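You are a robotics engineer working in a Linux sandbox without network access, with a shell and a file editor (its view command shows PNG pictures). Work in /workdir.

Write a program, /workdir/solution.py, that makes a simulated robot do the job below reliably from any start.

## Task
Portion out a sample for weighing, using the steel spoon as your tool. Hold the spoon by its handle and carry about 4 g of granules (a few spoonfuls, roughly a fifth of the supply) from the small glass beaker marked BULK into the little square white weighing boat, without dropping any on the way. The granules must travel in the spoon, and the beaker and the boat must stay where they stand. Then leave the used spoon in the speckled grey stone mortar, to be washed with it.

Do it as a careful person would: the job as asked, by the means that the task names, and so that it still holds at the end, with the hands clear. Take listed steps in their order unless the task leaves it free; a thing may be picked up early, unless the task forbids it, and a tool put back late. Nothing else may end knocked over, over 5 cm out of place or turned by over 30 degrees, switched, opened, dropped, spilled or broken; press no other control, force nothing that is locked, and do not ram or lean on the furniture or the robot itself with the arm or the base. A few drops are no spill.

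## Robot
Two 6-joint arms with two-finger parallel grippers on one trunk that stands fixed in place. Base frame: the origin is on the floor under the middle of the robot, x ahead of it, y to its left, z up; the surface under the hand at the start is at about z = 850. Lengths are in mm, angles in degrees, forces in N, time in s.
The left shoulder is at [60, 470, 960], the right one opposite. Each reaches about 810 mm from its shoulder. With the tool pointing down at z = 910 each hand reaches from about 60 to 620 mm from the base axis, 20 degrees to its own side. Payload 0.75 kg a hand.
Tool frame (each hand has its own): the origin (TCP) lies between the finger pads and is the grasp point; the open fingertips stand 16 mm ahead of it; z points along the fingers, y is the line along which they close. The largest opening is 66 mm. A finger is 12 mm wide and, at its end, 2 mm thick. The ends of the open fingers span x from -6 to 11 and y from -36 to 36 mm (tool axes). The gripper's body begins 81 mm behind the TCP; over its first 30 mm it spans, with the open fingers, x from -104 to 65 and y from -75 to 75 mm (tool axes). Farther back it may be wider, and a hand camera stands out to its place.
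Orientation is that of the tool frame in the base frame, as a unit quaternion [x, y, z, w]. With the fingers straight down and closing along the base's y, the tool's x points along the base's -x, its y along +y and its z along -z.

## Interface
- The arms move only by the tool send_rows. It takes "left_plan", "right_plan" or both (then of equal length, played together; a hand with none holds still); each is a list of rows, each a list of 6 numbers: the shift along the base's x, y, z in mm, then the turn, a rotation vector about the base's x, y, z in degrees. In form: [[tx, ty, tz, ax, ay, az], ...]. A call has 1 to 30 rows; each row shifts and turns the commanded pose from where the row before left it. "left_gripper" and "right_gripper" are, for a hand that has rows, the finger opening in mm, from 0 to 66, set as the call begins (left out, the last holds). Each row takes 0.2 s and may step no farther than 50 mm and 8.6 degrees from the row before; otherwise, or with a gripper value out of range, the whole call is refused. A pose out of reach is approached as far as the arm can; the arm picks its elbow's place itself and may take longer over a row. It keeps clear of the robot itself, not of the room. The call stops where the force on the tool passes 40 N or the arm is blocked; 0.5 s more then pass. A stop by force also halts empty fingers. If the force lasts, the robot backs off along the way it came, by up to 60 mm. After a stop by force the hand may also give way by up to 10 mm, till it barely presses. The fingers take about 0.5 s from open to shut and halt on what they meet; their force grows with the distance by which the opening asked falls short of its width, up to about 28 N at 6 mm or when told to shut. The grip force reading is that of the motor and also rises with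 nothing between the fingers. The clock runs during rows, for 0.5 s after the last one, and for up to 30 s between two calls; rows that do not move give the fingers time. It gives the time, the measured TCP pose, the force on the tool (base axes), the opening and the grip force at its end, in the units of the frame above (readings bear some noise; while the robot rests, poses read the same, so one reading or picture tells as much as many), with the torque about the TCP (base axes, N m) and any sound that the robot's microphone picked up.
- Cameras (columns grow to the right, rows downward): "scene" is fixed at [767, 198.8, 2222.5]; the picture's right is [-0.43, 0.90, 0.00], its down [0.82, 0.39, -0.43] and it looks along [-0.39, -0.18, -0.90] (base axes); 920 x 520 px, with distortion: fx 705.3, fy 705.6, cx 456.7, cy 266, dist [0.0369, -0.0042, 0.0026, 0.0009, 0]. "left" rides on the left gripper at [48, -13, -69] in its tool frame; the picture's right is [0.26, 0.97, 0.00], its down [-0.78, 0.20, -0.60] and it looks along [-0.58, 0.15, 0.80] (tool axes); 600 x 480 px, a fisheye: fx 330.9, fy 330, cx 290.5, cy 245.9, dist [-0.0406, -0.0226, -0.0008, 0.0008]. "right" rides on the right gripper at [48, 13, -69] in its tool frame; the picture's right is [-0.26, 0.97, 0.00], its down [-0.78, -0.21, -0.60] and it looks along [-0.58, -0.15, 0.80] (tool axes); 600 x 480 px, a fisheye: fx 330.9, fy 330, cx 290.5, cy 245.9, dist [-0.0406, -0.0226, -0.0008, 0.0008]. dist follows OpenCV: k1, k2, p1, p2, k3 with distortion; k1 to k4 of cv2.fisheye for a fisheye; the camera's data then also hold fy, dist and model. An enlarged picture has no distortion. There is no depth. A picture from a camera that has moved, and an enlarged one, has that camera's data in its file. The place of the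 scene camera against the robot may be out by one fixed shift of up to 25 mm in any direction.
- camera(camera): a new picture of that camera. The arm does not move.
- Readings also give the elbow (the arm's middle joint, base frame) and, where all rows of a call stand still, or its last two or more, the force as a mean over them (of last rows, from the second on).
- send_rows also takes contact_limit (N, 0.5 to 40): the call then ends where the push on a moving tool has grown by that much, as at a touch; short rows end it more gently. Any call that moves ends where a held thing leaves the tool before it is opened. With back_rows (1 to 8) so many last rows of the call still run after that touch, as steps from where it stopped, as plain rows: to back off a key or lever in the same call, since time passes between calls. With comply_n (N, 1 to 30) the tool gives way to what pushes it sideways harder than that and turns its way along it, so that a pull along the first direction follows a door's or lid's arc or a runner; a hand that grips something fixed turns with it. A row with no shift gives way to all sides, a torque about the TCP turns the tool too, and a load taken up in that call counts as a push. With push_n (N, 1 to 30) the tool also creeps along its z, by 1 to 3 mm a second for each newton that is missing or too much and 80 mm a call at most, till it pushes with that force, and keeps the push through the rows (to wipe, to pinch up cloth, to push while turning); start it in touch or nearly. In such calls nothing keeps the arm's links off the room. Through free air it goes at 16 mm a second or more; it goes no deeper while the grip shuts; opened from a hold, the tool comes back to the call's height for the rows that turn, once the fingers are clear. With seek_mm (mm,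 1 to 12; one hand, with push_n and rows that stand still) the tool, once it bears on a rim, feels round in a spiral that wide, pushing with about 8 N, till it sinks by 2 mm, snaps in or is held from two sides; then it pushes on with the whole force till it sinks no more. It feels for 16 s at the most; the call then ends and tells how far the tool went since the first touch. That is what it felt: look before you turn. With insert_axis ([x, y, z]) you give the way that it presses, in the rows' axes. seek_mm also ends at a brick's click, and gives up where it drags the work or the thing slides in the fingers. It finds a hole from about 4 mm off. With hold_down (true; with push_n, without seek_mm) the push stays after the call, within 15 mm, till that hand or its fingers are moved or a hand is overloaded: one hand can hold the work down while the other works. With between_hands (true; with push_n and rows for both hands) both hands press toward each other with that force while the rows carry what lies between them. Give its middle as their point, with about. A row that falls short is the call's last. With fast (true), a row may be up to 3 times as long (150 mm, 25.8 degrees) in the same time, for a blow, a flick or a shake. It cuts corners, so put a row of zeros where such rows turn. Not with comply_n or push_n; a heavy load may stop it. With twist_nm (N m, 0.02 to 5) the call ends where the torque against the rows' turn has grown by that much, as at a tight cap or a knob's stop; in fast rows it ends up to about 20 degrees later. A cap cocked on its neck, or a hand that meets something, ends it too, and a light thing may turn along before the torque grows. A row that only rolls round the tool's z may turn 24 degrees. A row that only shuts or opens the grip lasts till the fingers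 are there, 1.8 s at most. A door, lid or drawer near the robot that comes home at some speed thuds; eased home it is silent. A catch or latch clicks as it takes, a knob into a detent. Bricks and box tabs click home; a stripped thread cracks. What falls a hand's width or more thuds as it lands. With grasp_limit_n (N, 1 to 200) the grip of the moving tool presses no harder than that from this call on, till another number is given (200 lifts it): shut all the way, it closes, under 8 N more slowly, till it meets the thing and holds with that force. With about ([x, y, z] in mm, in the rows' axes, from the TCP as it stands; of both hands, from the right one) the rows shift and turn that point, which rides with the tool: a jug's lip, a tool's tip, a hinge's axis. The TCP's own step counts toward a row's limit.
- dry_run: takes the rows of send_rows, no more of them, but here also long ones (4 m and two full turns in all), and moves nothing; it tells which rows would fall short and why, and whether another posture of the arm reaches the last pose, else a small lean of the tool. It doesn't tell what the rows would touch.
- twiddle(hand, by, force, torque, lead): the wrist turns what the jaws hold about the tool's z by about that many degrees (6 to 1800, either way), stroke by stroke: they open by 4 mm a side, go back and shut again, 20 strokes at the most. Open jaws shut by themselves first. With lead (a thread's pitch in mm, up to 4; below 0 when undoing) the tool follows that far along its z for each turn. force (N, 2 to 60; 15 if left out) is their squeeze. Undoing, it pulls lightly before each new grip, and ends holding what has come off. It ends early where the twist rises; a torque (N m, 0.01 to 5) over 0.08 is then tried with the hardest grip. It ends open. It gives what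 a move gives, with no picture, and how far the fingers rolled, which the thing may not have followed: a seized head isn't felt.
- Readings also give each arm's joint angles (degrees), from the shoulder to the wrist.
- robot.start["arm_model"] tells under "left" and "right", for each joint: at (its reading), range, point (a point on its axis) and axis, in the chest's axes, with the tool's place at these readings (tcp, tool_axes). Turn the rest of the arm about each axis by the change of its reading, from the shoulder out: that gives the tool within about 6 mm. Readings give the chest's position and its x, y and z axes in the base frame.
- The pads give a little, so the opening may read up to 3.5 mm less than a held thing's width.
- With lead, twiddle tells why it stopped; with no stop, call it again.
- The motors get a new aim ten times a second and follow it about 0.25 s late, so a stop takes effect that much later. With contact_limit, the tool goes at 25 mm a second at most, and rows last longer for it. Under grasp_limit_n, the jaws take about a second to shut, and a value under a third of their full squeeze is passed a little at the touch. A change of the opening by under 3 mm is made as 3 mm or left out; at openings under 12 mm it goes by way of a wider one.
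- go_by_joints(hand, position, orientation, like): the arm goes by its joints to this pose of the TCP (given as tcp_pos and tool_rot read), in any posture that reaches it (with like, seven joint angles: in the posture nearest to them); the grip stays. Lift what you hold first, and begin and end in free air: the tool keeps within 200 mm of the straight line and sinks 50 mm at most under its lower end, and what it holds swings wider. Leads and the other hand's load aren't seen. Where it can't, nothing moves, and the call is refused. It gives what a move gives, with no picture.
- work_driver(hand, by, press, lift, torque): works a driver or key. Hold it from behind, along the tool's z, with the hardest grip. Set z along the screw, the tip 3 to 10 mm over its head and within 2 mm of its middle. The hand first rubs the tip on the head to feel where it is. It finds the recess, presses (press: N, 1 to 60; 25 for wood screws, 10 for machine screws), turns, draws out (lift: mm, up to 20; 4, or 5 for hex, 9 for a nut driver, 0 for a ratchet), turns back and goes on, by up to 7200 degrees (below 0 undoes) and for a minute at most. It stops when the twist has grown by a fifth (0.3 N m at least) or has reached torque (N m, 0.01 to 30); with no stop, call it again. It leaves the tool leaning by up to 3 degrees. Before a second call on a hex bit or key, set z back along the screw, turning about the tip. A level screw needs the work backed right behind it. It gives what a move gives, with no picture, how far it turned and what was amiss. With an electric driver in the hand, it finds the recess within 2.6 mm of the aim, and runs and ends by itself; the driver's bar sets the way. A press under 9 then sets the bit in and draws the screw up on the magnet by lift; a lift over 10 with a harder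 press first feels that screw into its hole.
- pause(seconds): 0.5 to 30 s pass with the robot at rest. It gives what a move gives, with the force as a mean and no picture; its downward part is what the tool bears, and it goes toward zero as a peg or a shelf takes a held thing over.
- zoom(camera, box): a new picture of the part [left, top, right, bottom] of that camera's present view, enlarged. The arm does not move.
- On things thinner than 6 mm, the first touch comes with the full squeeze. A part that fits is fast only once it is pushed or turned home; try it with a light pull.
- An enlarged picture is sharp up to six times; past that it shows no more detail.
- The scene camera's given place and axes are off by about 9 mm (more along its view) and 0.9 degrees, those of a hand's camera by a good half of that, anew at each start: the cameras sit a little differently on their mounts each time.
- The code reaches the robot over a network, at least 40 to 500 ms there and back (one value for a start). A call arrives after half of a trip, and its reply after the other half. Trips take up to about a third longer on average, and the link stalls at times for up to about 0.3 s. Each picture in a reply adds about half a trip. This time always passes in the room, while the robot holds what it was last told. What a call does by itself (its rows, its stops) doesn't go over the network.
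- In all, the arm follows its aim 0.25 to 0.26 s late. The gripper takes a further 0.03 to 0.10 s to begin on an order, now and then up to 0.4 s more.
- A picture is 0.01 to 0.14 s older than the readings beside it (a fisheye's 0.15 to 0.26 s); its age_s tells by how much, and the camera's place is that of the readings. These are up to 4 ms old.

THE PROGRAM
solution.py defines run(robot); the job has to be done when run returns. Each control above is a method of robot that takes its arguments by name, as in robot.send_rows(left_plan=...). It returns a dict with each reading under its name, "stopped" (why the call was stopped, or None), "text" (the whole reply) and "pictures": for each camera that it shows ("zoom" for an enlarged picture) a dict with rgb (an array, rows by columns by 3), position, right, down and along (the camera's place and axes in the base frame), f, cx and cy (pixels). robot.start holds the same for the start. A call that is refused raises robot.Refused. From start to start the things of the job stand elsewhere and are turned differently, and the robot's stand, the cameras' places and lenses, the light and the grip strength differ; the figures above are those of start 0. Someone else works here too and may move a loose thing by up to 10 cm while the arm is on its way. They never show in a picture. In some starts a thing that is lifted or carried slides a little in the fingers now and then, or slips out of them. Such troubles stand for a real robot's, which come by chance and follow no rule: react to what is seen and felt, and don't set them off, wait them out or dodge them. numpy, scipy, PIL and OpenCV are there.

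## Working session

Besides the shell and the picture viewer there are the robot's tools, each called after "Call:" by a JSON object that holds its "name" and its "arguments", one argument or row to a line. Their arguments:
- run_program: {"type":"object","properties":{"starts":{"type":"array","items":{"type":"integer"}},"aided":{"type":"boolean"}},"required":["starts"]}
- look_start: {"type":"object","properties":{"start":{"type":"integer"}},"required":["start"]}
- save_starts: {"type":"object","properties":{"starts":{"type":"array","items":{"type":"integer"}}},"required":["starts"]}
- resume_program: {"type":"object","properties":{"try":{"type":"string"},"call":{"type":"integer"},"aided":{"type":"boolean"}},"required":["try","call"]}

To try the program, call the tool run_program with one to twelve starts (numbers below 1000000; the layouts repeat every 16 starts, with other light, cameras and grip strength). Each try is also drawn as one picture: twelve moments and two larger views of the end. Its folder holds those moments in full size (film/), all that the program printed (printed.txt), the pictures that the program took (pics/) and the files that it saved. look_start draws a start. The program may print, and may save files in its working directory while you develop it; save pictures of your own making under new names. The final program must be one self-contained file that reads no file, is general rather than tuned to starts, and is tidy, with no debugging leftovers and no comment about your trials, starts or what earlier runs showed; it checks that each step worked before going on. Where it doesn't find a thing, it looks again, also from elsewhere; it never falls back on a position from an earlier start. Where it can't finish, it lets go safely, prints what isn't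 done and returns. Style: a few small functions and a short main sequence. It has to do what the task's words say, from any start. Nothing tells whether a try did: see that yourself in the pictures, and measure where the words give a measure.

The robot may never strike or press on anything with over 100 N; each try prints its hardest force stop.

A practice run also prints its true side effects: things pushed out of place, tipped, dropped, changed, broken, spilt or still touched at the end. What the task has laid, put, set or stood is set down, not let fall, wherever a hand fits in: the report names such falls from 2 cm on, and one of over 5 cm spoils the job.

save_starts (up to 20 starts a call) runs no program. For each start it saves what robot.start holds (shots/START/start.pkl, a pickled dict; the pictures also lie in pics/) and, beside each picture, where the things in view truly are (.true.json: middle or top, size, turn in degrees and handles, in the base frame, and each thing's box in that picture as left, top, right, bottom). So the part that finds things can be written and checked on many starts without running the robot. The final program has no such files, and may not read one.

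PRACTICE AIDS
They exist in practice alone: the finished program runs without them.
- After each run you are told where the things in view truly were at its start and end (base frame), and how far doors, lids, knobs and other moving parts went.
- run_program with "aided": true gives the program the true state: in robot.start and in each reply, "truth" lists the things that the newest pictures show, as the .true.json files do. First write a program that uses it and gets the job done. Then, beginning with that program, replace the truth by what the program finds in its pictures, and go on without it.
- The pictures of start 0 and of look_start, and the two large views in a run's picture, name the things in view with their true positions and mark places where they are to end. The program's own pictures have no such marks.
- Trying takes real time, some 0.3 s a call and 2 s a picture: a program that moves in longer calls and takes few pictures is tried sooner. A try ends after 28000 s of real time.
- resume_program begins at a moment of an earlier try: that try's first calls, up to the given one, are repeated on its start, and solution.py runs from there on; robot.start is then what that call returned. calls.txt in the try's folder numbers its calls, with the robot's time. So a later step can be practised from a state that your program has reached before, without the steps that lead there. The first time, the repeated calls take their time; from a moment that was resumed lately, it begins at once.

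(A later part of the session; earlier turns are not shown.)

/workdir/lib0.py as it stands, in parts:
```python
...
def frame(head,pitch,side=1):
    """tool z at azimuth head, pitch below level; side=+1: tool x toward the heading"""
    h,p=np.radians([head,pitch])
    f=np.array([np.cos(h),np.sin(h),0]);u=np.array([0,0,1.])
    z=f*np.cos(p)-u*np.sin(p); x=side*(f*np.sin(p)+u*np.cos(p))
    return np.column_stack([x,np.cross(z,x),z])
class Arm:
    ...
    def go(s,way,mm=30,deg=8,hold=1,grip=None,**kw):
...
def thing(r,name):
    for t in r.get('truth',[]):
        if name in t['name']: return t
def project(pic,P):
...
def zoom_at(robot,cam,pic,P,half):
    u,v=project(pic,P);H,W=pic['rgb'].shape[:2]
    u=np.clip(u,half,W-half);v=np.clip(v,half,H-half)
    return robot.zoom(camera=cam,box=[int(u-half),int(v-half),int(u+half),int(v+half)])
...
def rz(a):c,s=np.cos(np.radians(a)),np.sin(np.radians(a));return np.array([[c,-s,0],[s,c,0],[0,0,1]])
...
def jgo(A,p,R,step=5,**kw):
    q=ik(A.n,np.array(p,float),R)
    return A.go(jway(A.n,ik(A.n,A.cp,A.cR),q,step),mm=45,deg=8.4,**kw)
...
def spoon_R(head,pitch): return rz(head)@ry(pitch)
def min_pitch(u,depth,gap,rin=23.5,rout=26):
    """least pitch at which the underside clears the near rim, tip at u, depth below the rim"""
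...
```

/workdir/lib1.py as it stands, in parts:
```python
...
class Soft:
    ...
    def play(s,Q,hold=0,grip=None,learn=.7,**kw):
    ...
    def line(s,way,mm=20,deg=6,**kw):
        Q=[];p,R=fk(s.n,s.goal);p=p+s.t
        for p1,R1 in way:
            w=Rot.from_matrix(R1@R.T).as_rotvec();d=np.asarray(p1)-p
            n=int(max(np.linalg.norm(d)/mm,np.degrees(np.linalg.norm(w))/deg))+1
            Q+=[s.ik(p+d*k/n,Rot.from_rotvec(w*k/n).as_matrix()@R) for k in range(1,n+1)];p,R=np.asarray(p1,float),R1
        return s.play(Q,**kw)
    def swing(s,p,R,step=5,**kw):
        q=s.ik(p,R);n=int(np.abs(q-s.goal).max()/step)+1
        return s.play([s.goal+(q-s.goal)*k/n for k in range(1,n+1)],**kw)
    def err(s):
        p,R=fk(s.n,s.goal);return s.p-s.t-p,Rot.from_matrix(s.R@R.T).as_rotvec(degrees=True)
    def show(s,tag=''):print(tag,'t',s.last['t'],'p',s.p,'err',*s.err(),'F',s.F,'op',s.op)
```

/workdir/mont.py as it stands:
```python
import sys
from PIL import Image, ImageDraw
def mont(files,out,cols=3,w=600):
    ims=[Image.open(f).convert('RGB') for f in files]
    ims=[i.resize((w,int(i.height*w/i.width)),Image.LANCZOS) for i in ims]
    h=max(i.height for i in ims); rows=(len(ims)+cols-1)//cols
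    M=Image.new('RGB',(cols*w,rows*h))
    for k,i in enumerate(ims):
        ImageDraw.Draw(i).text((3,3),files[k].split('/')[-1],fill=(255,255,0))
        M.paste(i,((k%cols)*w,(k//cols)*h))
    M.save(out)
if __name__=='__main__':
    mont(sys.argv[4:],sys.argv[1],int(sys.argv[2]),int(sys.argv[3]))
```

View /workdir/v/a.png

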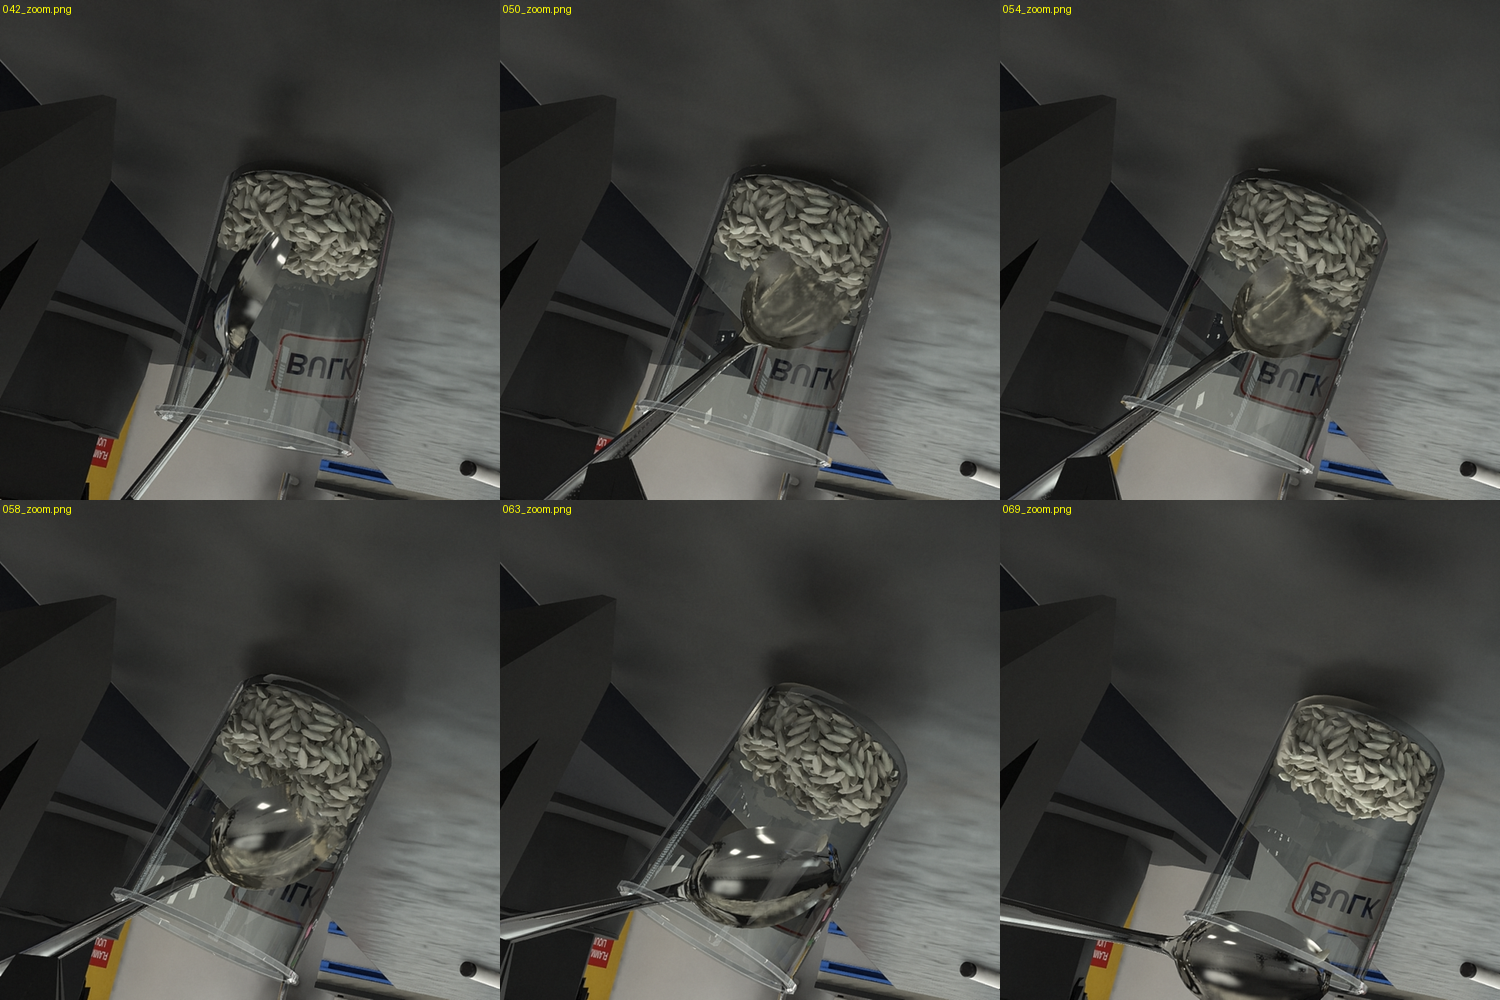

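```bash
cd /workdir && for d in runs/00[2-8]*; do echo == $d; grep -E "tilt|shut" $d/printed.txt | cut -c1-190 | head -8; done; python3 mont.py v/a.png 2 700 runs/012_start10/pics/018_right.png runs/012_start10/pics/051_right.png
```

```text
== runs/002_start0
[{"name": "sampling spoon", "centre": [358.0, -390.0, 857.0], "size": [140.0, 29.0, 14.0], "yaw": 176.0, "tilt": 0, "foot_top_z": [850.0, 864.0], "handles": [[377.0, -391.0, 857.0]]}, {"name
{'stopped': None, 'text': 'right hand would fall short: row 2 (row 2: the arm is stretched; short by 165.0 mm and 0.0 degrees; no clear posture reaches the last pose from here)', 'right hand
== runs/003_start0
shut t 37.7 p [ 403.9 -393.4  863.8] err [ 0.1  0.1 -0.9] [-0.1  0.2 -0. ] q [ 8.9 28.4  0.  93.7  6.4 87.4 11. ] F [ 9.8  0.4 -0.6] op 0.0
{'name': 'sampling spoon', 'centre': [378.0, -471.0, 857.0], 'size': [140.0, 29.0, 14.0], 'yaw': -160.0, 'tilt': 18, 'foot_top_z': [846.0, 869.0], 'handles': [[397.0, -465.0, 857.0]]}
{'name': 'sampling spoon', 'centre': [378.0, -471.0, 857.0], 'size': [140.0, 29.0, 14.0], 'yaw': -160.0, 'tilt': 18, 'foot_top_z': [846.0, 869.0], 'handles': [[397.0, -465.0, 857.0]]}
{'name': 'sampling spoon', 'centre': [378.0, -471.0, 857.0], 'size': [140.0, 29.0, 14.0], 'yaw': -160.0, 'tilt': 18, 'foot_top_z': [846.0, 869.0], 'handles': [[397.0, -465.0, 857.0]]}
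{'name': 'sampling spoon', 'centre': [378.0, -471.0, 857.0], 'size': [140.0, 29.0, 14.0], 'yaw': -160.0, 'tilt': 18, 'foot_top_z': [846.0, 869.0], 'handles': [[397.0, -465.0, 857.0]]}
{'name': 'sampling spoon', 'centre': [378.0, -471.0, 857.0], 'size': [140.0, 29.0, 14.0], 'yaw': -160.0, 'tilt': 18, 'foot_top_z': [846.0, 869.0], 'handles': [[397.0, -465.0, 857.0]]}
{'name': 'sampling spoon', 'centre': [378.0, -471.0, 857.0], 'size': [140.0, 29.0, 14.0], 'yaw': -160.0, 'tilt': 18, 'foot_top_z': [846.0, 869.0], 'handles': [[397.0, -465.0, 857.0]]}
{'name': 'sampling spoon', 'centre': [378.0, -471.0, 857.0], 'size': [140.0, 29.0, 14.0], 'yaw': -160.0, 'tilt': 18, 'foot_top_z': [846.0, 869.0], 'handles': [[397.0, -465.0, 857.0]]}
== runs/004_start0
shut t 8.8 p [ 402.3 -393.6  863.9] err [-0.5 -0.2 -0.7] [-0.3  0.7  0. ] q [ 8.8 29.8  0.  92.2  6.6 90.1 10.9] F [8.1 0.2 0.1] op 6.8
{'name': 'sampling spoon', 'centre': [357.0, -384.0, 857.0], 'size': [140.0, 29.0, 14.0], 'yaw': 174.0, 'tilt': 3, 'foot_top_z': [849.0, 865.0], 'handles': [[377.0, -386.0, 857.0]]}
{'name': 'sampling spoon', 'centre': [357.0, -384.0, 857.0], 'size': [140.0, 29.0, 14.0], 'yaw': 174.0, 'tilt': 3, 'foot_top_z': [849.0, 865.0], 'handles': [[377.0, -386.0, 857.0]]}
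{'name': 'sampling spoon', 'centre': [358.0, -388.0, 1000.0], 'size': [140.0, 29.0, 14.0], 'yaw': 176.0, 'tilt': 3, 'foot_top_z': [990.0, 1009.0], 'handles': [[377.0, -389.0, 999.0]]}
{'name': 'sampling spoon', 'centre': [358.0, -388.0, 1000.0], 'size': [140.0, 29.0, 14.0], 'yaw': 176.0, 'tilt': 3, 'foot_top_z': [991.0, 1009.0], 'handles': [[377.0, -389.0, 999.0]]}
{'name': 'sampling spoon', 'centre': [313.0, -77.0, 857.0], 'size': [140.0, 29.0, 14.0], 'yaw': 10.0, 'tilt': 1, 'foot_top_z': [850.0, 864.0], 'handles': [[293.0, -80.0, 857.0]]}
{'name': 'sampling spoon', 'centre': [313.0, -77.0, 857.0], 'size': [140.0, 29.0, 14.0], 'yaw': 10.0, 'tilt': 5, 'foot_top_z': [849.0, 865.0], 'handles': [[294.0, -81.0, 857.0]]}
{'name': 'sampling spoon', 'centre': [313.0, -77.0, 857.0], 'size': [140.0, 29.0, 14.0], 'yaw': 10.0, 'tilt': 5, 'foot_top_z': [849.0, 865.0], 'handles': [[294.0, -81.0, 857.0]]}
== runs/005_start1
shut t 21.6 p [ 332.7 -187.5  887.5] err [ 0.7 -0.8 -3. ] [-0.6  0.8 -0.1] q [ 57.2  28.4   0.   89.3 -22.5  86.7 -40.7] F [ 8.1 12.4 -0.5] op 0.0
{'name': 'sampling spoon', 'centre': [345.0, -227.0, 857.0], 'size': [140.0, 29.0, 14.0], 'yaw': -76.0, 'tilt': 0, 'foot_top_z': [850.0, 864.0], 'handles': [[340.0, -208.0, 857.0]]}
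{'name': 'sampling spoon', 'centre': [345.0, -227.0, 857.0], 'size': [140.0, 29.0, 14.0], 'yaw': -76.0, 'tilt': 0, 'foot_top_z': [850.0, 864.0], 'handles': [[340.0, -208.0, 857.0]]}
{'name': 'sampling spoon', 'centre': [345.0, -227.0, 857.0], 'size': [140.0, 29.0, 14.0], 'yaw': -76.0, 'tilt': 0, 'foot_top_z': [850.0, 864.0], 'handles': [[340.0, -208.0, 857.0]]}
{'name': 'sampling spoon', 'centre': [345.0, -227.0, 857.0], 'size': [140.0, 29.0, 14.0], 'yaw': -76.0, 'tilt': 0, 'foot_top_z': [850.0, 864.0], 'handles': [[340.0, -208.0, 857.0]]}
== runs/006_start1
shut t 29.5 p [ 329.1 -186.2  862.8] err [-5.  -2.9  7.8] [-0.4  1.6 -0.2] q [ 57.4  30.6   0.   90.6 -21.7  83.6 -39.7] F [-5.1 -2.  10.9] op 7.4
{'name': 'sampling spoon', 'centre': [346.0, -227.0, 857.0], 'size': [140.0, 29.0, 14.0], 'yaw': -74.0, 'tilt': 2, 'foot_top_z': [849.0, 865.0], 'handles': [[341.0, -208.0, 857.0]]}
{'name': 'sampling spoon', 'centre': [346.0, -227.0, 857.0], 'size': [140.0, 29.0, 14.0], 'yaw': -74.0, 'tilt': 2, 'foot_top_z': [849.0, 865.0], 'handles': [[341.0, -208.0, 857.0]]}
{'name': 'sampling spoon', 'centre': [347.0, -227.0, 990.0], 'size': [140.0, 29.0, 14.0], 'yaw': -76.0, 'tilt': 3, 'foot_top_z': [980.0, 999.0], 'handles': [[342.0, -208.0, 989.0]]}
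{'name': 'sampling spoon', 'centre': [434.0, -72.0, 993.0], 'size': [140.0, 29.0, 14.0], 'yaw': 0.0, 'tilt': 6, 'foot_top_z': [984.0, 1003.0], 'handles': [[415.0, -72.0, 993.0]]}
{'name': 'sampling spoon', 'centre': [432.0, -38.0, 987.0], 'size': [140.0, 29.0, 14.0], 'yaw': 45.0, 'tilt': 8, 'foot_top_z': [974.0, 1000.0], 'handles': [[418.0, -51.0, 988.0]]}
== runs/007_start1
shut t 23.9 p [ 331.4 -196.6  862.7] err [-5.4 -2.6  8.7] [-0.1  1.7 -0.4] q [ 57.1  30.9   0.   91.4 -23.5  84.7 -39.1] F [-6.7 -5.4 10.4] op 7.0
{'name': 'sampling spoon', 'centre': [345.0, -227.0, 857.0], 'size': [140.0, 29.0, 14.0], 'yaw': -74.0, 'tilt': 0, 'foot_top_z': [850.0, 865.0], 'handles': [[340.0, -208.0, 857.0]]}
{'name': 'sampling spoon', 'centre': [347.0, -229.0, 969.0], 'size': [140.0, 29.0, 14.0], 'yaw': -75.0, 'tilt': 2, 'foot_top_z': [960.0, 978.0], 'handles': [[342.0, -211.0, 968.0]]}
== runs/008_start10
shut t 22.1 p [ 387.8 -302.4  873.3] err [-0.6 -1.1  4.3] [-0.1 -0.8 -0.7] q [  9.9  18.1   0.  111.   36.5  66.5  53.6] F [-1.4  1.   5.5] op 1.6
{'name': 'sampling spoon', 'centre': [366.0, -275.0, 861.0], 'size': [140.0, 29.0, 14.0], 'yaw': 111.0, 'tilt': 86, 'foot_top_z': [840.0, 883.0], 'handles': [[373.0, -293.0, 860.0]]}
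{'name': 'sampling spoon', 'centre': [370.0, -276.0, 975.0], 'size': [140.0, 29.0, 14.0], 'yaw': 109.0, 'tilt': 84, 'foot_top_z': [954.0, 995.0], 'handles': [[376.0, -294.0, 973.0]]}
```

View /workdir/v/a.png

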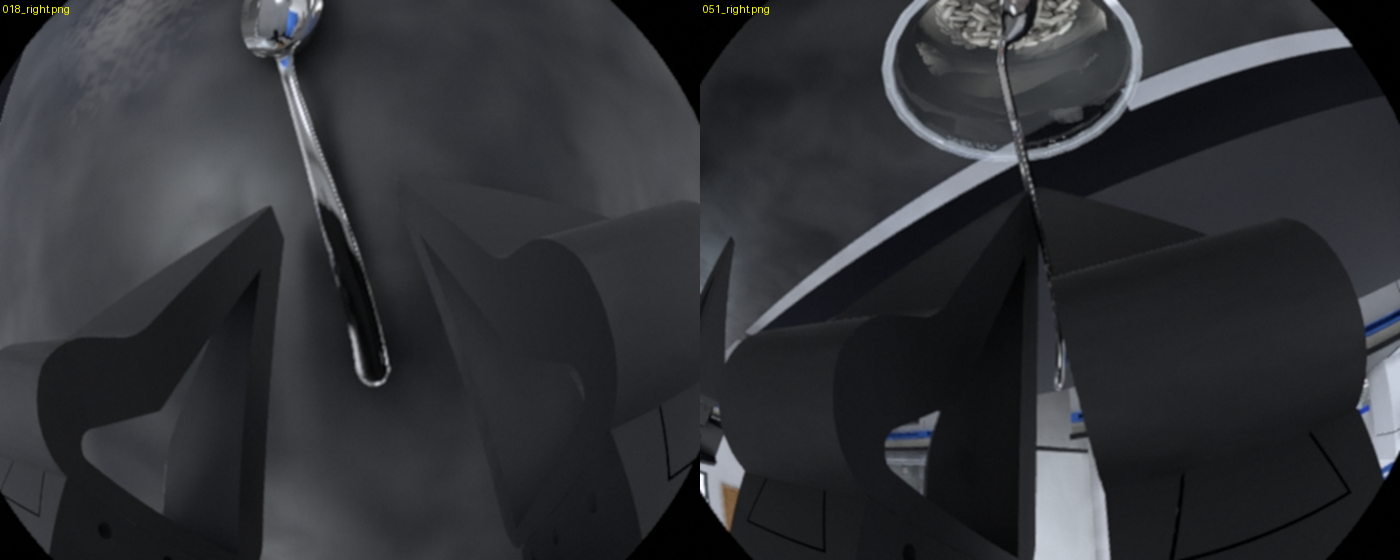

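```bash
cd /workdir && cat > exp5.py <<'E'
def sp_now(R):
    sp=thing(R.last,'spoon');yaw=sp['yaw']
    return np.array(sp['centre']),rz(yaw)[:,0],yaw,sp['tilt']
def trial(robot,R,pitch,end,press,side,slow):
    while True:
        c,d,yaw,tl=sp_now(R)
        G=frame(yaw,pitch);g=c-d*(70-end+11*np.cos(np.radians(pitch)))+side*rz(yaw)[:,1]; g[2]=865
        if np.linalg.norm(R.p-g)>40:R.swing(g+[0,0,100],G)
        R.line([(g+[0,0,12],G)],grip=30)
        R.line([(g+[0,0,6],G)])
        if np.linalg.norm(sp_now(R)[0]-c)<3: break
        R.line([(g+[0,0,100],G)])
    for z in np.arange(4,-12,-2):
        R.line([(g+[0,0,z],G)],learn=0)
        if R.err()[0][2]>press:break
    c0,_,y0,t0=sp_now(R);off=rz(-y0)@(R.p-c0);zt=R.p[2]
    if slow:
        R.play([R.goal],grip=0,hold=14,learn=0,grasp_limit_n=slow);a=(R.op,sp_now(R)[3])
        R.play([R.goal],grip=0,hold=4,learn=0,grasp_limit_n=200)
    else:
        R.play([R.goal],grip=0,hold=4,learn=0);a=None
    b=(R.op,sp_now(R)[3])
    R.line([(g+[0,0,30],G)],mm=10,learn=0);c=(R.op,sp_now(R)[3])
    robot.pause(seconds=5);R.play([R.goal],learn=0);e=(R.op,sp_now(R)[3])
    print((pitch,end,press,side,slow),'off',off[1].round(1),'t0',t0,'z',zt.round(1),'slow',a,'shut',b,'lift',c,'wait',e)
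    g[2]=zt+1;R.line([(g,G)],mm=10,learn=0);R.play([R.goal],grip=30,hold=2,learn=0);R.line([(g+[0,0,30],G)],mm=10,learn=0,hold=5)
def run(robot):
    R=Soft(robot,'right',[1.4,.28,0,-4.92,-.42,.25],[-3.9,5.6,.7])
    for a in [(55,43,2,0,0),(55,43,2,2,0),(55,43,2,-2,0),(55,43,2,0,4),(55,43,2,3,4),(55,43,2,-3,4),(55,52,2,2,0),(55,52,2,-2,0),(55,35,2,2,0),(55,35,2,-2,0),(70,43,2,2,0),(70,43,2,-2,0),(90,43,2,2,0),(90,43,2,-2,0)]:
        trial(robot,R,*a)
E
cat lib0.py lib1.py exp5.py > solution.py
```

```text
(no output)
```

Call:
{"name": "run_program", "arguments": {
  "starts": [10],
  "aided": true
}}

```text
start 10: the program ran to its end; ended at 392 s after 196 calls; force stops 3, the hardest at 44 N; side effects: none; picture: runs/013_start10/film.png
truly, at the start (base frame, mm): sampling spoon middle [373.0, -271.0, 857.0], turned 117.0 degrees; beaker middle [320.0, -94.0, 886.0], turned 47.0 degrees; weighing boat middle [420.0, -50.0, 858.0], turned -59.0 degrees; mortar middle [440.0, 225.0, 895.0], turned -55.0 degrees; granulate jar cap middle [548.0, -450.0, 927.0], turned -96.0 degrees; granulate jar middle [548.0, -450.0, 891.0], turned -96.0 degrees
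truly, at the end (base frame, mm): sampling spoon middle [435.0, -279.0, 857.0], turned 119.0 degrees; beaker middle [320.0, -94.0, 886.0], turned 47.0 degrees; weighing boat middle [420.0, -50.0, 858.0], turned -59.0 degrees; mortar middle [440.0, 225.0, 895.0], turned -55.0 degrees; granulate jar middle [585.0, -459.0, 891.0], turned -97.0 degrees; granulate jar cap middle [585.0, -459.0, 927.0], turned -97.0 degrees; test sieve middle [728.0, -303.0, 867.0], turned -90.0 degrees; test sieve middle [728.0, -173.0, 867.0], turned -90.0 degrees; release card middle [518.0, -670.0, 851.0], turned -86.0 degrees; test sieve middle [728.0, -43.0, 867.0], turned -90.0 degrees; rubber stamp middle [668.0, -620.0, 889.0], turned -90.0 degrees
STOP stopped in row 5 (right hand): the force on the tool passed its limit at 44 N (the readings are from after the stop); the commanded pose is now the measured one
(55, 43, 2, 0, 0) off -2.7 t0 18 z 864.4 slow None shut (6.2, 10) lift (6.2, 10) wait (6.2, 10)
(55, 43, 2, 2, 0) off 2.5 t0 18 z 864.0 slow None shut (6.2, 20) lift (6.2, 20) wait (6.2, 21)
(55, 43, 2, -2, 0) off -2.7 t0 13 z 871.4 slow None shut (0.0, 18) lift (0.0, 5) wait (0.0, 5)
(55, 43, 2, 0, 4) off 0.2 t0 5 z 864.0 slow (29.2, 5) shut (6.2, 4) lift (6.2, 4) wait (6.2, 4)
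(55, 43, 2, 3, 4) off 1.6 t0 5 z 864.2 slow (26.5, 5) shut (6.6, 1) lift (6.6, 1) wait (6.6, 1)
(55, 43, 2, -3, 4) off -2.7 t0 0 z 864.1 slow (28.1, 0) shut (6.6, 1) lift (6.6, 1) wait (6.6, 2)
(55, 52, 2, 2, 0) off 0.1 t0 0 z 869.1 slow None shut (5.9, 1) lift (5.9, 1) wait (5.9, 2)
(55, 52, 2, -2, 0) off -2.0 t0 0 z 864.1 slow None shut (6.2, 1) lift (6.2, 1) wait (6.2, 1)
(55, 35, 2, 2, 0) off 1.7 t0 0 z 863.9 slow None shut (7.0, 0) lift (7.0, 0) wait (7.0, 1)
(55, 35, 2, -2, 0) off -2.1 t0 0 z 864.3 slow None shut (7.0, 3) lift (7.0, 3) wait (7.0, 3)
(70, 43, 2, 2, 0) off 2.1 t0 5 z 865.4 slow None shut (6.6, 2) lift (6.6, 2) wait (6.6, 2)
(70, 43, 2, -2, 0) off -1.5 t0 0 z 865.4 slow None shut (6.6, 1) lift (6.6, 1) wait (6.6, 1)
STOP stopped in row 1 (right hand): the force on the tool passed its limit at 40 N (the readings are from after the stop); the commanded pose is now the measured one
(90, 43, 2, 2, 0) off 1.1 t0 0 z 865.4 slow None shut (17.2, 5) lift (17.2, 5) wait (17.2, 5)
STOP stopped in row 2 (right hand): the force on the tool passed its limit at 40 N (the readings are from after the stop); the commanded pose is now the measured one
(90, 43, 2, -2, 0) off -2.4 t0 5 z 865.5 slow None shut (20.7, 0) lift (20.7, 0) wait (20.7, 0)
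```

```bash
cd /workdir && cat > exp4.py <<'E'
def sp_now(R):
    sp=thing(R.last,'spoon');yaw=sp['yaw']
    return np.array(sp['centre']),rz(yaw)[:,0],yaw,sp['tilt']
def grasp(robot,R,pitch=60,end=40):
  for k in range(8):
    while True:
        c,d,yaw,tl=sp_now(R)
        G=frame(yaw,pitch);g=c-d*(70-end+11*np.cos(np.radians(pitch)))+(2*(-1)**k if k else 0)*rz(yaw)[:,1]; g[2]=865
        if np.linalg.norm(R.p-g)>40:R.swing(g+[0,0,100],G)
        R.line([(g+[0,0,12],G)],grip=30)
        R.line([(g+[0,0,6],G)])
        if np.linalg.norm(sp_now(R)[0]-c)<3: break
        R.line([(g+[0,0,100],G)])
    for z in np.arange(4,-12,-2):
        R.line([(g+[0,0,z],G)],learn=0)
        if R.err()[0][2]>1 and R.p[2]<866:break
    r=R.play([R.goal],grip=0,hold=4,learn=0);print('grasp',tl,sp_now(R),R.op)
    if R.op>5 and sp_now(R)[3]<=3:break
    R.play([R.goal],grip=30,hold=2,learn=0);R.line([(g+[0,0,30],G)],mm=10,learn=0,hold=5)
  sp=thing(r,'spoon');S=spoon_R(sp['yaw'],0);tip=np.array(sp['centre'])+S@[70,0,2.3]
  R.tip=R.R.T@(tip-R.p);R.S=R.R.T@S;print('tip',R.tip)
  r=R.line([(g+[0,0,130],G)],mm=15);R.show('lift');print(thing(r,'spoon'))
def tool(R,tip,head,pitch):
    T=spoon_R(head,pitch)@R.S.T
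    return tip-T@R.tip,T
def true_tip(r):
    s=thing(r,'spoon');S=spoon_R(s['yaw'],s['tilt'])
    return np.array(s['centre'])+S@[70,0,2.3],s['yaw'],s['tilt']
def run(robot):
    R=Soft(robot,'right',[1.4,.28,0,-4.92,-.42,.25],[-3.9,5.6,.7]);L=Arm(robot,'left')
    b=np.array(thing(robot.start,'beaker')['centre']);bo=np.array(thing(robot.start,'boat')['centre']);m=np.array(thing(robot.start,'mortar')['centre'])
    jgo(L,[375,70,1020],frame(-105,50,-1));L.go([([375,50,925],frame(-105,50,-1))]);L.show('L')
    grasp(robot,R)
    head=-20;f=rz(head)[:,0]
    def at(u,z):return np.array([b[0],b[1],z])+f*u
    R.swing(*tool(R,at(-7,945),head,78))
    def step(u,z,pitch):
        r=R.line([tool(R,at(u,z),head,pitch)],mm=4,deg=3,learn=.7 if z>880 else 0)
        t,y,tl=true_tip(r);e=t-at(u,z)
        print('u,z,p',u,z,pitch,'e',rz(-head)@e,'model',rz(-head)@(R.p+R.R@R.tip-at(u,z)),y,tl,'bk',thing(r,'beaker')['centre'],thing(r,'beaker')['tilt'],'op',R.op)
    step(-7,945,78)
    for z in [935,905,885,872,864,858]:step(-7,z,78)
    pic=robot.camera(camera='left')['pictures']['left'];box=project(pic,b)
    def shot():zoom_at(robot,'left',pic,b,90)
    shot()
    for u,z in [(0,857),(6,857),(12,857),(16,858),(19,860),(20,864),(21,870),(21,878),(21,886),(21,894),(21,902),(21,910),(21,918),(21,926),(21,938)]:
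        step(u,z,min(78,min_pitch(u,922-z,2)))
        if z in(860,870,886,902,938):shot()
        if z in(860,886,938):robot.camera(camera='right')
    pickle.dump(R.log,open('log.pkl','wb'))
E
cat lib0.py lib1.py exp4.py > solution.py
```

```text
(no output)
```

Call:
{"name": "run_program", "arguments": {
  "starts": [10],
  "aided": true
}}

```text
start 10: the program ran to its end; ended at 82 s after 46 calls; force stops 0; side effects: scoop is still touched; something was spilt; picture: runs/014_start10/film.png
truly, at the start (base frame, mm): sampling spoon middle [373.0, -271.0, 857.0], turned 117.0 degrees; beaker middle [320.0, -94.0, 886.0], turned 47.0 degrees; weighing boat middle [420.0, -50.0, 858.0], turned -59.0 degrees; mortar middle [440.0, 225.0, 895.0], turned -55.0 degrees; granulate jar cap middle [548.0, -450.0, 927.0], turned -96.0 degrees; granulate jar middle [548.0, -450.0, 891.0], turned -96.0 degrees
truly, at the end (base frame, mm): sampling spoon middle [278.0, -77.0, 937.0], turned -21.0 degrees; beaker middle [326.0, -96.0, 886.0], turned 48.0 degrees; weighing boat middle [420.0, -50.0, 858.0], turned -59.0 degrees; mortar middle [440.0, 225.0, 895.0], turned -55.0 degrees; funnel middle [728.0, 127.0, 912.0], turned -90.0 degrees; test sieve middle [728.0, -43.0, 867.0], turned -90.0 degrees; test sieve middle [728.0, -173.0, 867.0], turned -90.0 degrees
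88.5 -303.1  995.1] err [-0.6 -0.5  0.1] [-0.3 -0.3 -0.1] F [-0.9  0.  -8.7] op 6.6
{'name': 'sampling spoon', 'centre': [374.0, -270.0, 987.0], 'size': [140.0, 29.0, 14.0], 'yaw': 117.0, 'tilt': 2, 'foot_top_z': [979.0, 995.0], 'handles': [[382.0, -287.0, 987.0]]}
u,z,p -7 945 78 e [ 1.3 -0.3 -1. ] model [-0.3 -0.   1.5] -22.0 78 bk [320.0, -94.0, 886.0] 0 op 6.6
u,z,p -7 935 78 e [ 4.   1.3 -3.7] model [ 0.5  1.4 -1.3] -22.0 77 bk [320.0, -94.0, 886.0] 0 op 6.6
u,z,p -7 905 78 e [ 1.3 -1.1 -2. ] model [-0.4 -0.8  0.1] -25.0 78 bk [320.0, -94.0, 886.0] 0 op 6.6
u,z,p -7 885 78 e [ 3.8 -0.9 -2.7] model [ 0.1 -0.1 -0.4] -22.0 77 bk [320.0, -94.0, 886.0] 0 op 6.6
u,z,p -7 872 78 e [ 4.4  0.1 -2.7] model [ 1.1  0.3 -0.6] -23.0 77 bk [320.0, -94.0, 886.0] 0 op 6.6
u,z,p -7 864 78 e [ 3.4 -0.3 -2.7] model [0.3 0.4 0.1] -23.0 77 bk [320.0, -94.0, 886.0] 0 op 6.6
u,z,p -7 858 78 e [ 3.4  0.  -0.7] model [0.2 0.9 1.7] -22.0 77 bk [320.0, -94.0, 886.0] 0 op 6.6
u,z,p 0 857 72.5 e [ 5.6 -0.9 -2.4] model [-0.5 -0.4 -1.3] -23.0 71 bk [320.0, -94.0, 886.0] 0 op 6.6
u,z,p 6 857 68.5 e [ 5.1 -0.3 -2.5] model [-0.1  0.2 -1.5] -22.0 67 bk [320.0, -94.0, 886.0] 0 op 6.6
u,z,p 12 857 64.5 e [ 5.1 -2.  -2.3] model [-0.1 -0.6 -1.7] -22.0 63 bk [323.0, -95.0, 886.0] 0 op 6.6
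u,z,p 16 858 61.5 e [ 5.2 -1.7 -2.5] model [-0.2 -1.4 -2.2] -22.0 60 bk [323.0, -95.0, 886.0] 0 op 6.6
u,z,p 19 860 58.5 e [ 5.2 -1.8 -3.5] model [-0.6 -1.  -2.5] -22.0 57 bk [323.0, -95.0, 887.0] 2 op 6.6
u,z,p 20 864 56.0 e [ 4.3 -2.6 -4. ] model [-0.6 -1.4 -3.1] -22.0 55 bk [324.0, -95.0, 887.0] 3 op 6.6
u,z,p 21 870 52.0 e [ 5.9 -1.3 -3. ] model [ 1.2 -0.4 -1.9] -21.0 51 bk [325.0, -96.0, 887.0] 2 op 6.6
u,z,p 21 878 46.5 e [ 6.7 -0.9 -1.9] model [ 1.3 -0.8 -1.5] -21.0 45 bk [326.0, -97.0, 887.0] 2 op 6.6
u,z,p 21 886 40.5 e [ 6.  -0.8 -1.3] model [ 1.3 -0.8 -1.5] -21.0 39 bk [326.0, -97.0, 886.0] 1 op 6.6
u,z,p 21 894 33.0 e [ 4.5 -1.1 -1.1] model [-0.2 -0.1 -1.3] -21.0 32 bk [326.0, -97.0, 886.0] 0 op 6.6
u,z,p 21 902 25.5 e [4.  0.3 0.6] model [-0.5  1.1 -0.1] -21.0 24 bk [326.0, -97.0, 886.0] 0 op 6.6
u,z,p 21 910 18.5 e [ 3.9 -0.8  2.7] model [0.1 0.2 1.3] -21.0 17 bk [326.0, -97.0, 886.0] 0 op 6.6
u,z,p 21 918 10.5 e [ 3.7 -1.5  0.1] model [ 0.2 -0.4 -0.8] -21.0 10 bk [326.0, -96.0, 886.0] 0 op 6.6
u,z,p 21 926 3.0 e [ 3.5 -0.6 -1.4] model [-0.4 -0.9 -1.3] -20.0 3 bk [326.0, -96.0, 886.0] 0 op 6.6
u,z,p 21 938 0.0 e [ 3.7  0.4 -3.4] model [-0.1  0.9  0.3] -21.0 3 bk [326.0, -96.0, 886.0] 0 op 6.6
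```

```bash
cd /workdir && d=$(ls -d runs/*|tail -1); head -6 $d/printed.txt | cut -c1-200; python3 mont.py v/a.png 3 500 $(ls $d/pics/*zoom*.png | head -6) $(ls $d/pics/*right.png | tail -3)
```

```text
L t 9.9 p [373.1  54.8 931.1] err [-1.9  4.8  6.1] [ 0.2  1.4 -0.8] q [ 39.7  25.5   0.   88.4  44.9  57.8 -87.6] F [-0.3  0.6  5.2] op 65.9
grasp 0 (array([ 374., -270.,  857.]), array([-0.5,  0.9,  0. ]), 117.0, 2) 6.6
tip [88.5  0.6 58.2]
lift t 27.8 p [ 388.5 -303.1  995.1] err [-0.6 -0.5  0.1] [-0.3 -0.3 -0.1] F [-0.9  0.  -8.7] op 6.6
{'name': 'sampling spoon', 'centre': [374.0, -270.0, 987.0], 'size': [140.0, 29.0, 14.0], 'yaw': 117.0, 'tilt': 2, 'foot_top_z': [979.0, 995.0], 'handles': [[382.0, -287.0, 987.0]]}
u,z,p -7 945 78 e [ 1.3 -0.3 -1. ] model [-0.3 -0.   1.5] -22.0 78 bk [320.0, -94.0, 886.0] 0 op 6.6
```

View /workdir/v/a.png

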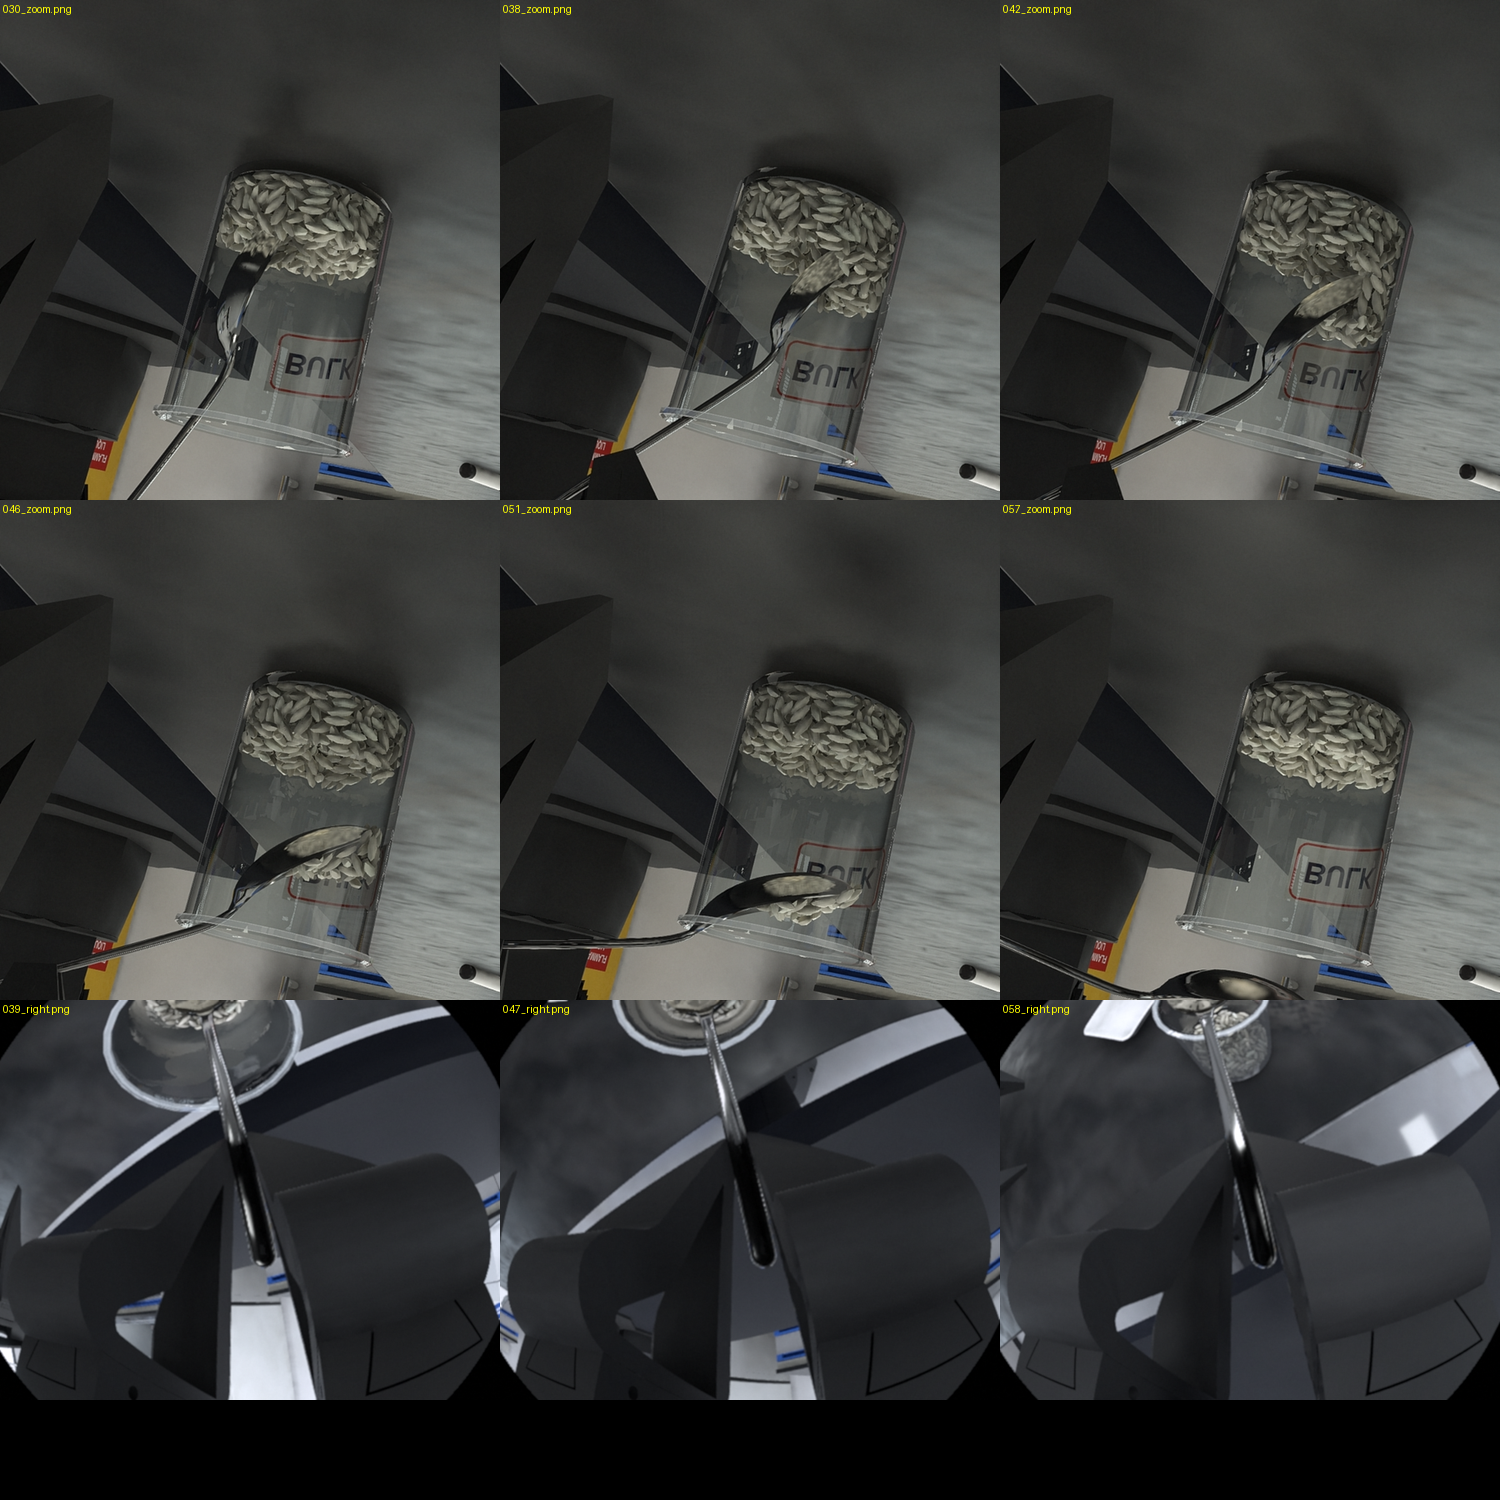

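```bash
cd /workdir && cat > exp6.py <<'E'
def run(robot):
    R=Soft(robot,'right',[1.4,.28,0,-4.92,-.42,.25],[-3.9,5.6,.7])
    b=np.array(thing(robot.start,'beaker')['centre'])
    G=frame(55,40,-1)
    for k in range(3):
        g=np.r_[b[:2],900]
        R.swing(g-G[:,2]*90,G);R.line([(g-G[:,2]*90,G)])
        R.line([(g,G)],mm=10);R.line([(g,G)])
        b2=np.array(thing(robot.camera(camera='right'),'beaker')['centre'])
        if np.linalg.norm(b2-b)<5:break
        R.line([(g-G[:,2]*90,G)]);b=b2
    R.play([R.goal],grip=46,hold=4);R.show()
    R.line([(g+[0,0,60],G)])
    mouth=G.T@np.array([0,0,22.])
    ax=rz(55)[:,0]
    def pose(m,a):
        T=Rot.from_rotvec(ax*np.radians(a)).as_matrix()@G
        return np.array(m)-T@mouth,T
    R.line([pose([400,-150,930],0),pose([400,-150,915],80)]);R.show()
    way=[]
    for k,a in enumerate(np.linspace(80,125,46)):
        way.append(pose([400+70*np.sin(k*.7),-150-k*4.5,912],a))
    R.line(way,mm=12);R.line([pose([400,-370,912],140)],hold=5);R.show()
    R.line([pose([400,-370,1000],140)]);R.swing([250,-560,1050],frame(0,60,-1))
    pic=robot.camera(camera='scene')['pictures']['scene']
    for y in (-160,-240,-320,-400):
      for x in (370,450):
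        u,v=project(pic,[x,y,850]);robot.zoom(camera='scene',box=[int(u-77),int(v-43),int(u+77),int(v+43)])
E
cat lib0.py lib1.py exp6.py > solution.py
```

```text
(no output)
```

Call:
{"name": "run_program", "arguments": {
  "starts": [10],
  "aided": true
}}

```text
start 10: the program ran to its end; ended at 70 s after 26 calls; force stops 1, the hardest at 40 N; side effects: none; picture: runs/015_start10/film.png
truly, at the start (base frame, mm): sampling spoon middle [373.0, -271.0, 857.0], turned 117.0 degrees; beaker middle [320.0, -94.0, 886.0], turned 47.0 degrees; weighing boat middle [420.0, -50.0, 858.0], turned -59.0 degrees; mortar middle [440.0, 225.0, 895.0], turned -55.0 degrees; granulate jar cap middle [548.0, -450.0, 927.0], turned -96.0 degrees; granulate jar middle [548.0, -450.0, 891.0], turned -96.0 degrees
truly, at the end (base frame, mm): sampling spoon middle [373.0, -271.0, 857.0], turned 117.0 degrees; beaker middle [320.0, -94.0, 886.0], turned 47.0 degrees; weighing boat middle [420.0, -50.0, 858.0], turned -59.0 degrees; mortar middle [440.0, 225.0, 895.0], turned -55.0 degrees; release card middle [518.0, -670.0, 851.0], turned -86.0 degrees; granulate jar cap middle [586.0, -459.0, 927.0], turned -100.0 degrees; granulate jar middle [586.0, -459.0, 891.0], turned -100.0 degrees; marker pen middle [418.0, -870.0, 859.0], turned -60.0 degrees; prep bench fifth drawer middle [444.0, -650.0, 692.0], slid to 0.0 (shut 0.0, open 380.0)
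truly, parts that move: prep bench fifth drawer slides from 0 (shut) to 380 (open) mm: 0 at the start, 0 to 0 on the way, 0 at the end
 t 13.3 p [ 295.5 -132.2  943.9] err [-24.5 -38.2  43.9] [-0.  -0.3 -0.6] F [-4.1 -7.4  2.8] op 46.0
 t 20.3 p [ 367.6 -178.6  959.4] err [-14.7 -41.   48.2] [ 3.4 -0.3 -1.1] F [-8.2 -1.1  4.3] op 46.0
STOP stopped in row 6 (right hand): the arm was blocked (hand on something outside); the commanded pose is now the measured one
 t 55.9 p [ 368.8 -403.   972.5] err [-22.3 -60.8  47.9] [10.1 -0.6 -8.4] F [-2.4  0.8  0.2] op 46.0
STOP stopped in row 4 (right hand): the force on the tool passed its limit at 40 N (the readings are from after the stop); the commanded pose is now the measured one
```

```bash
cd /workdir && d=$(ls -d runs/*|tail -1); python3 mont.py v/a.png 2 800 $(ls $d/pics/*zoom*.png | head -8)
```

```text
(no output)
```

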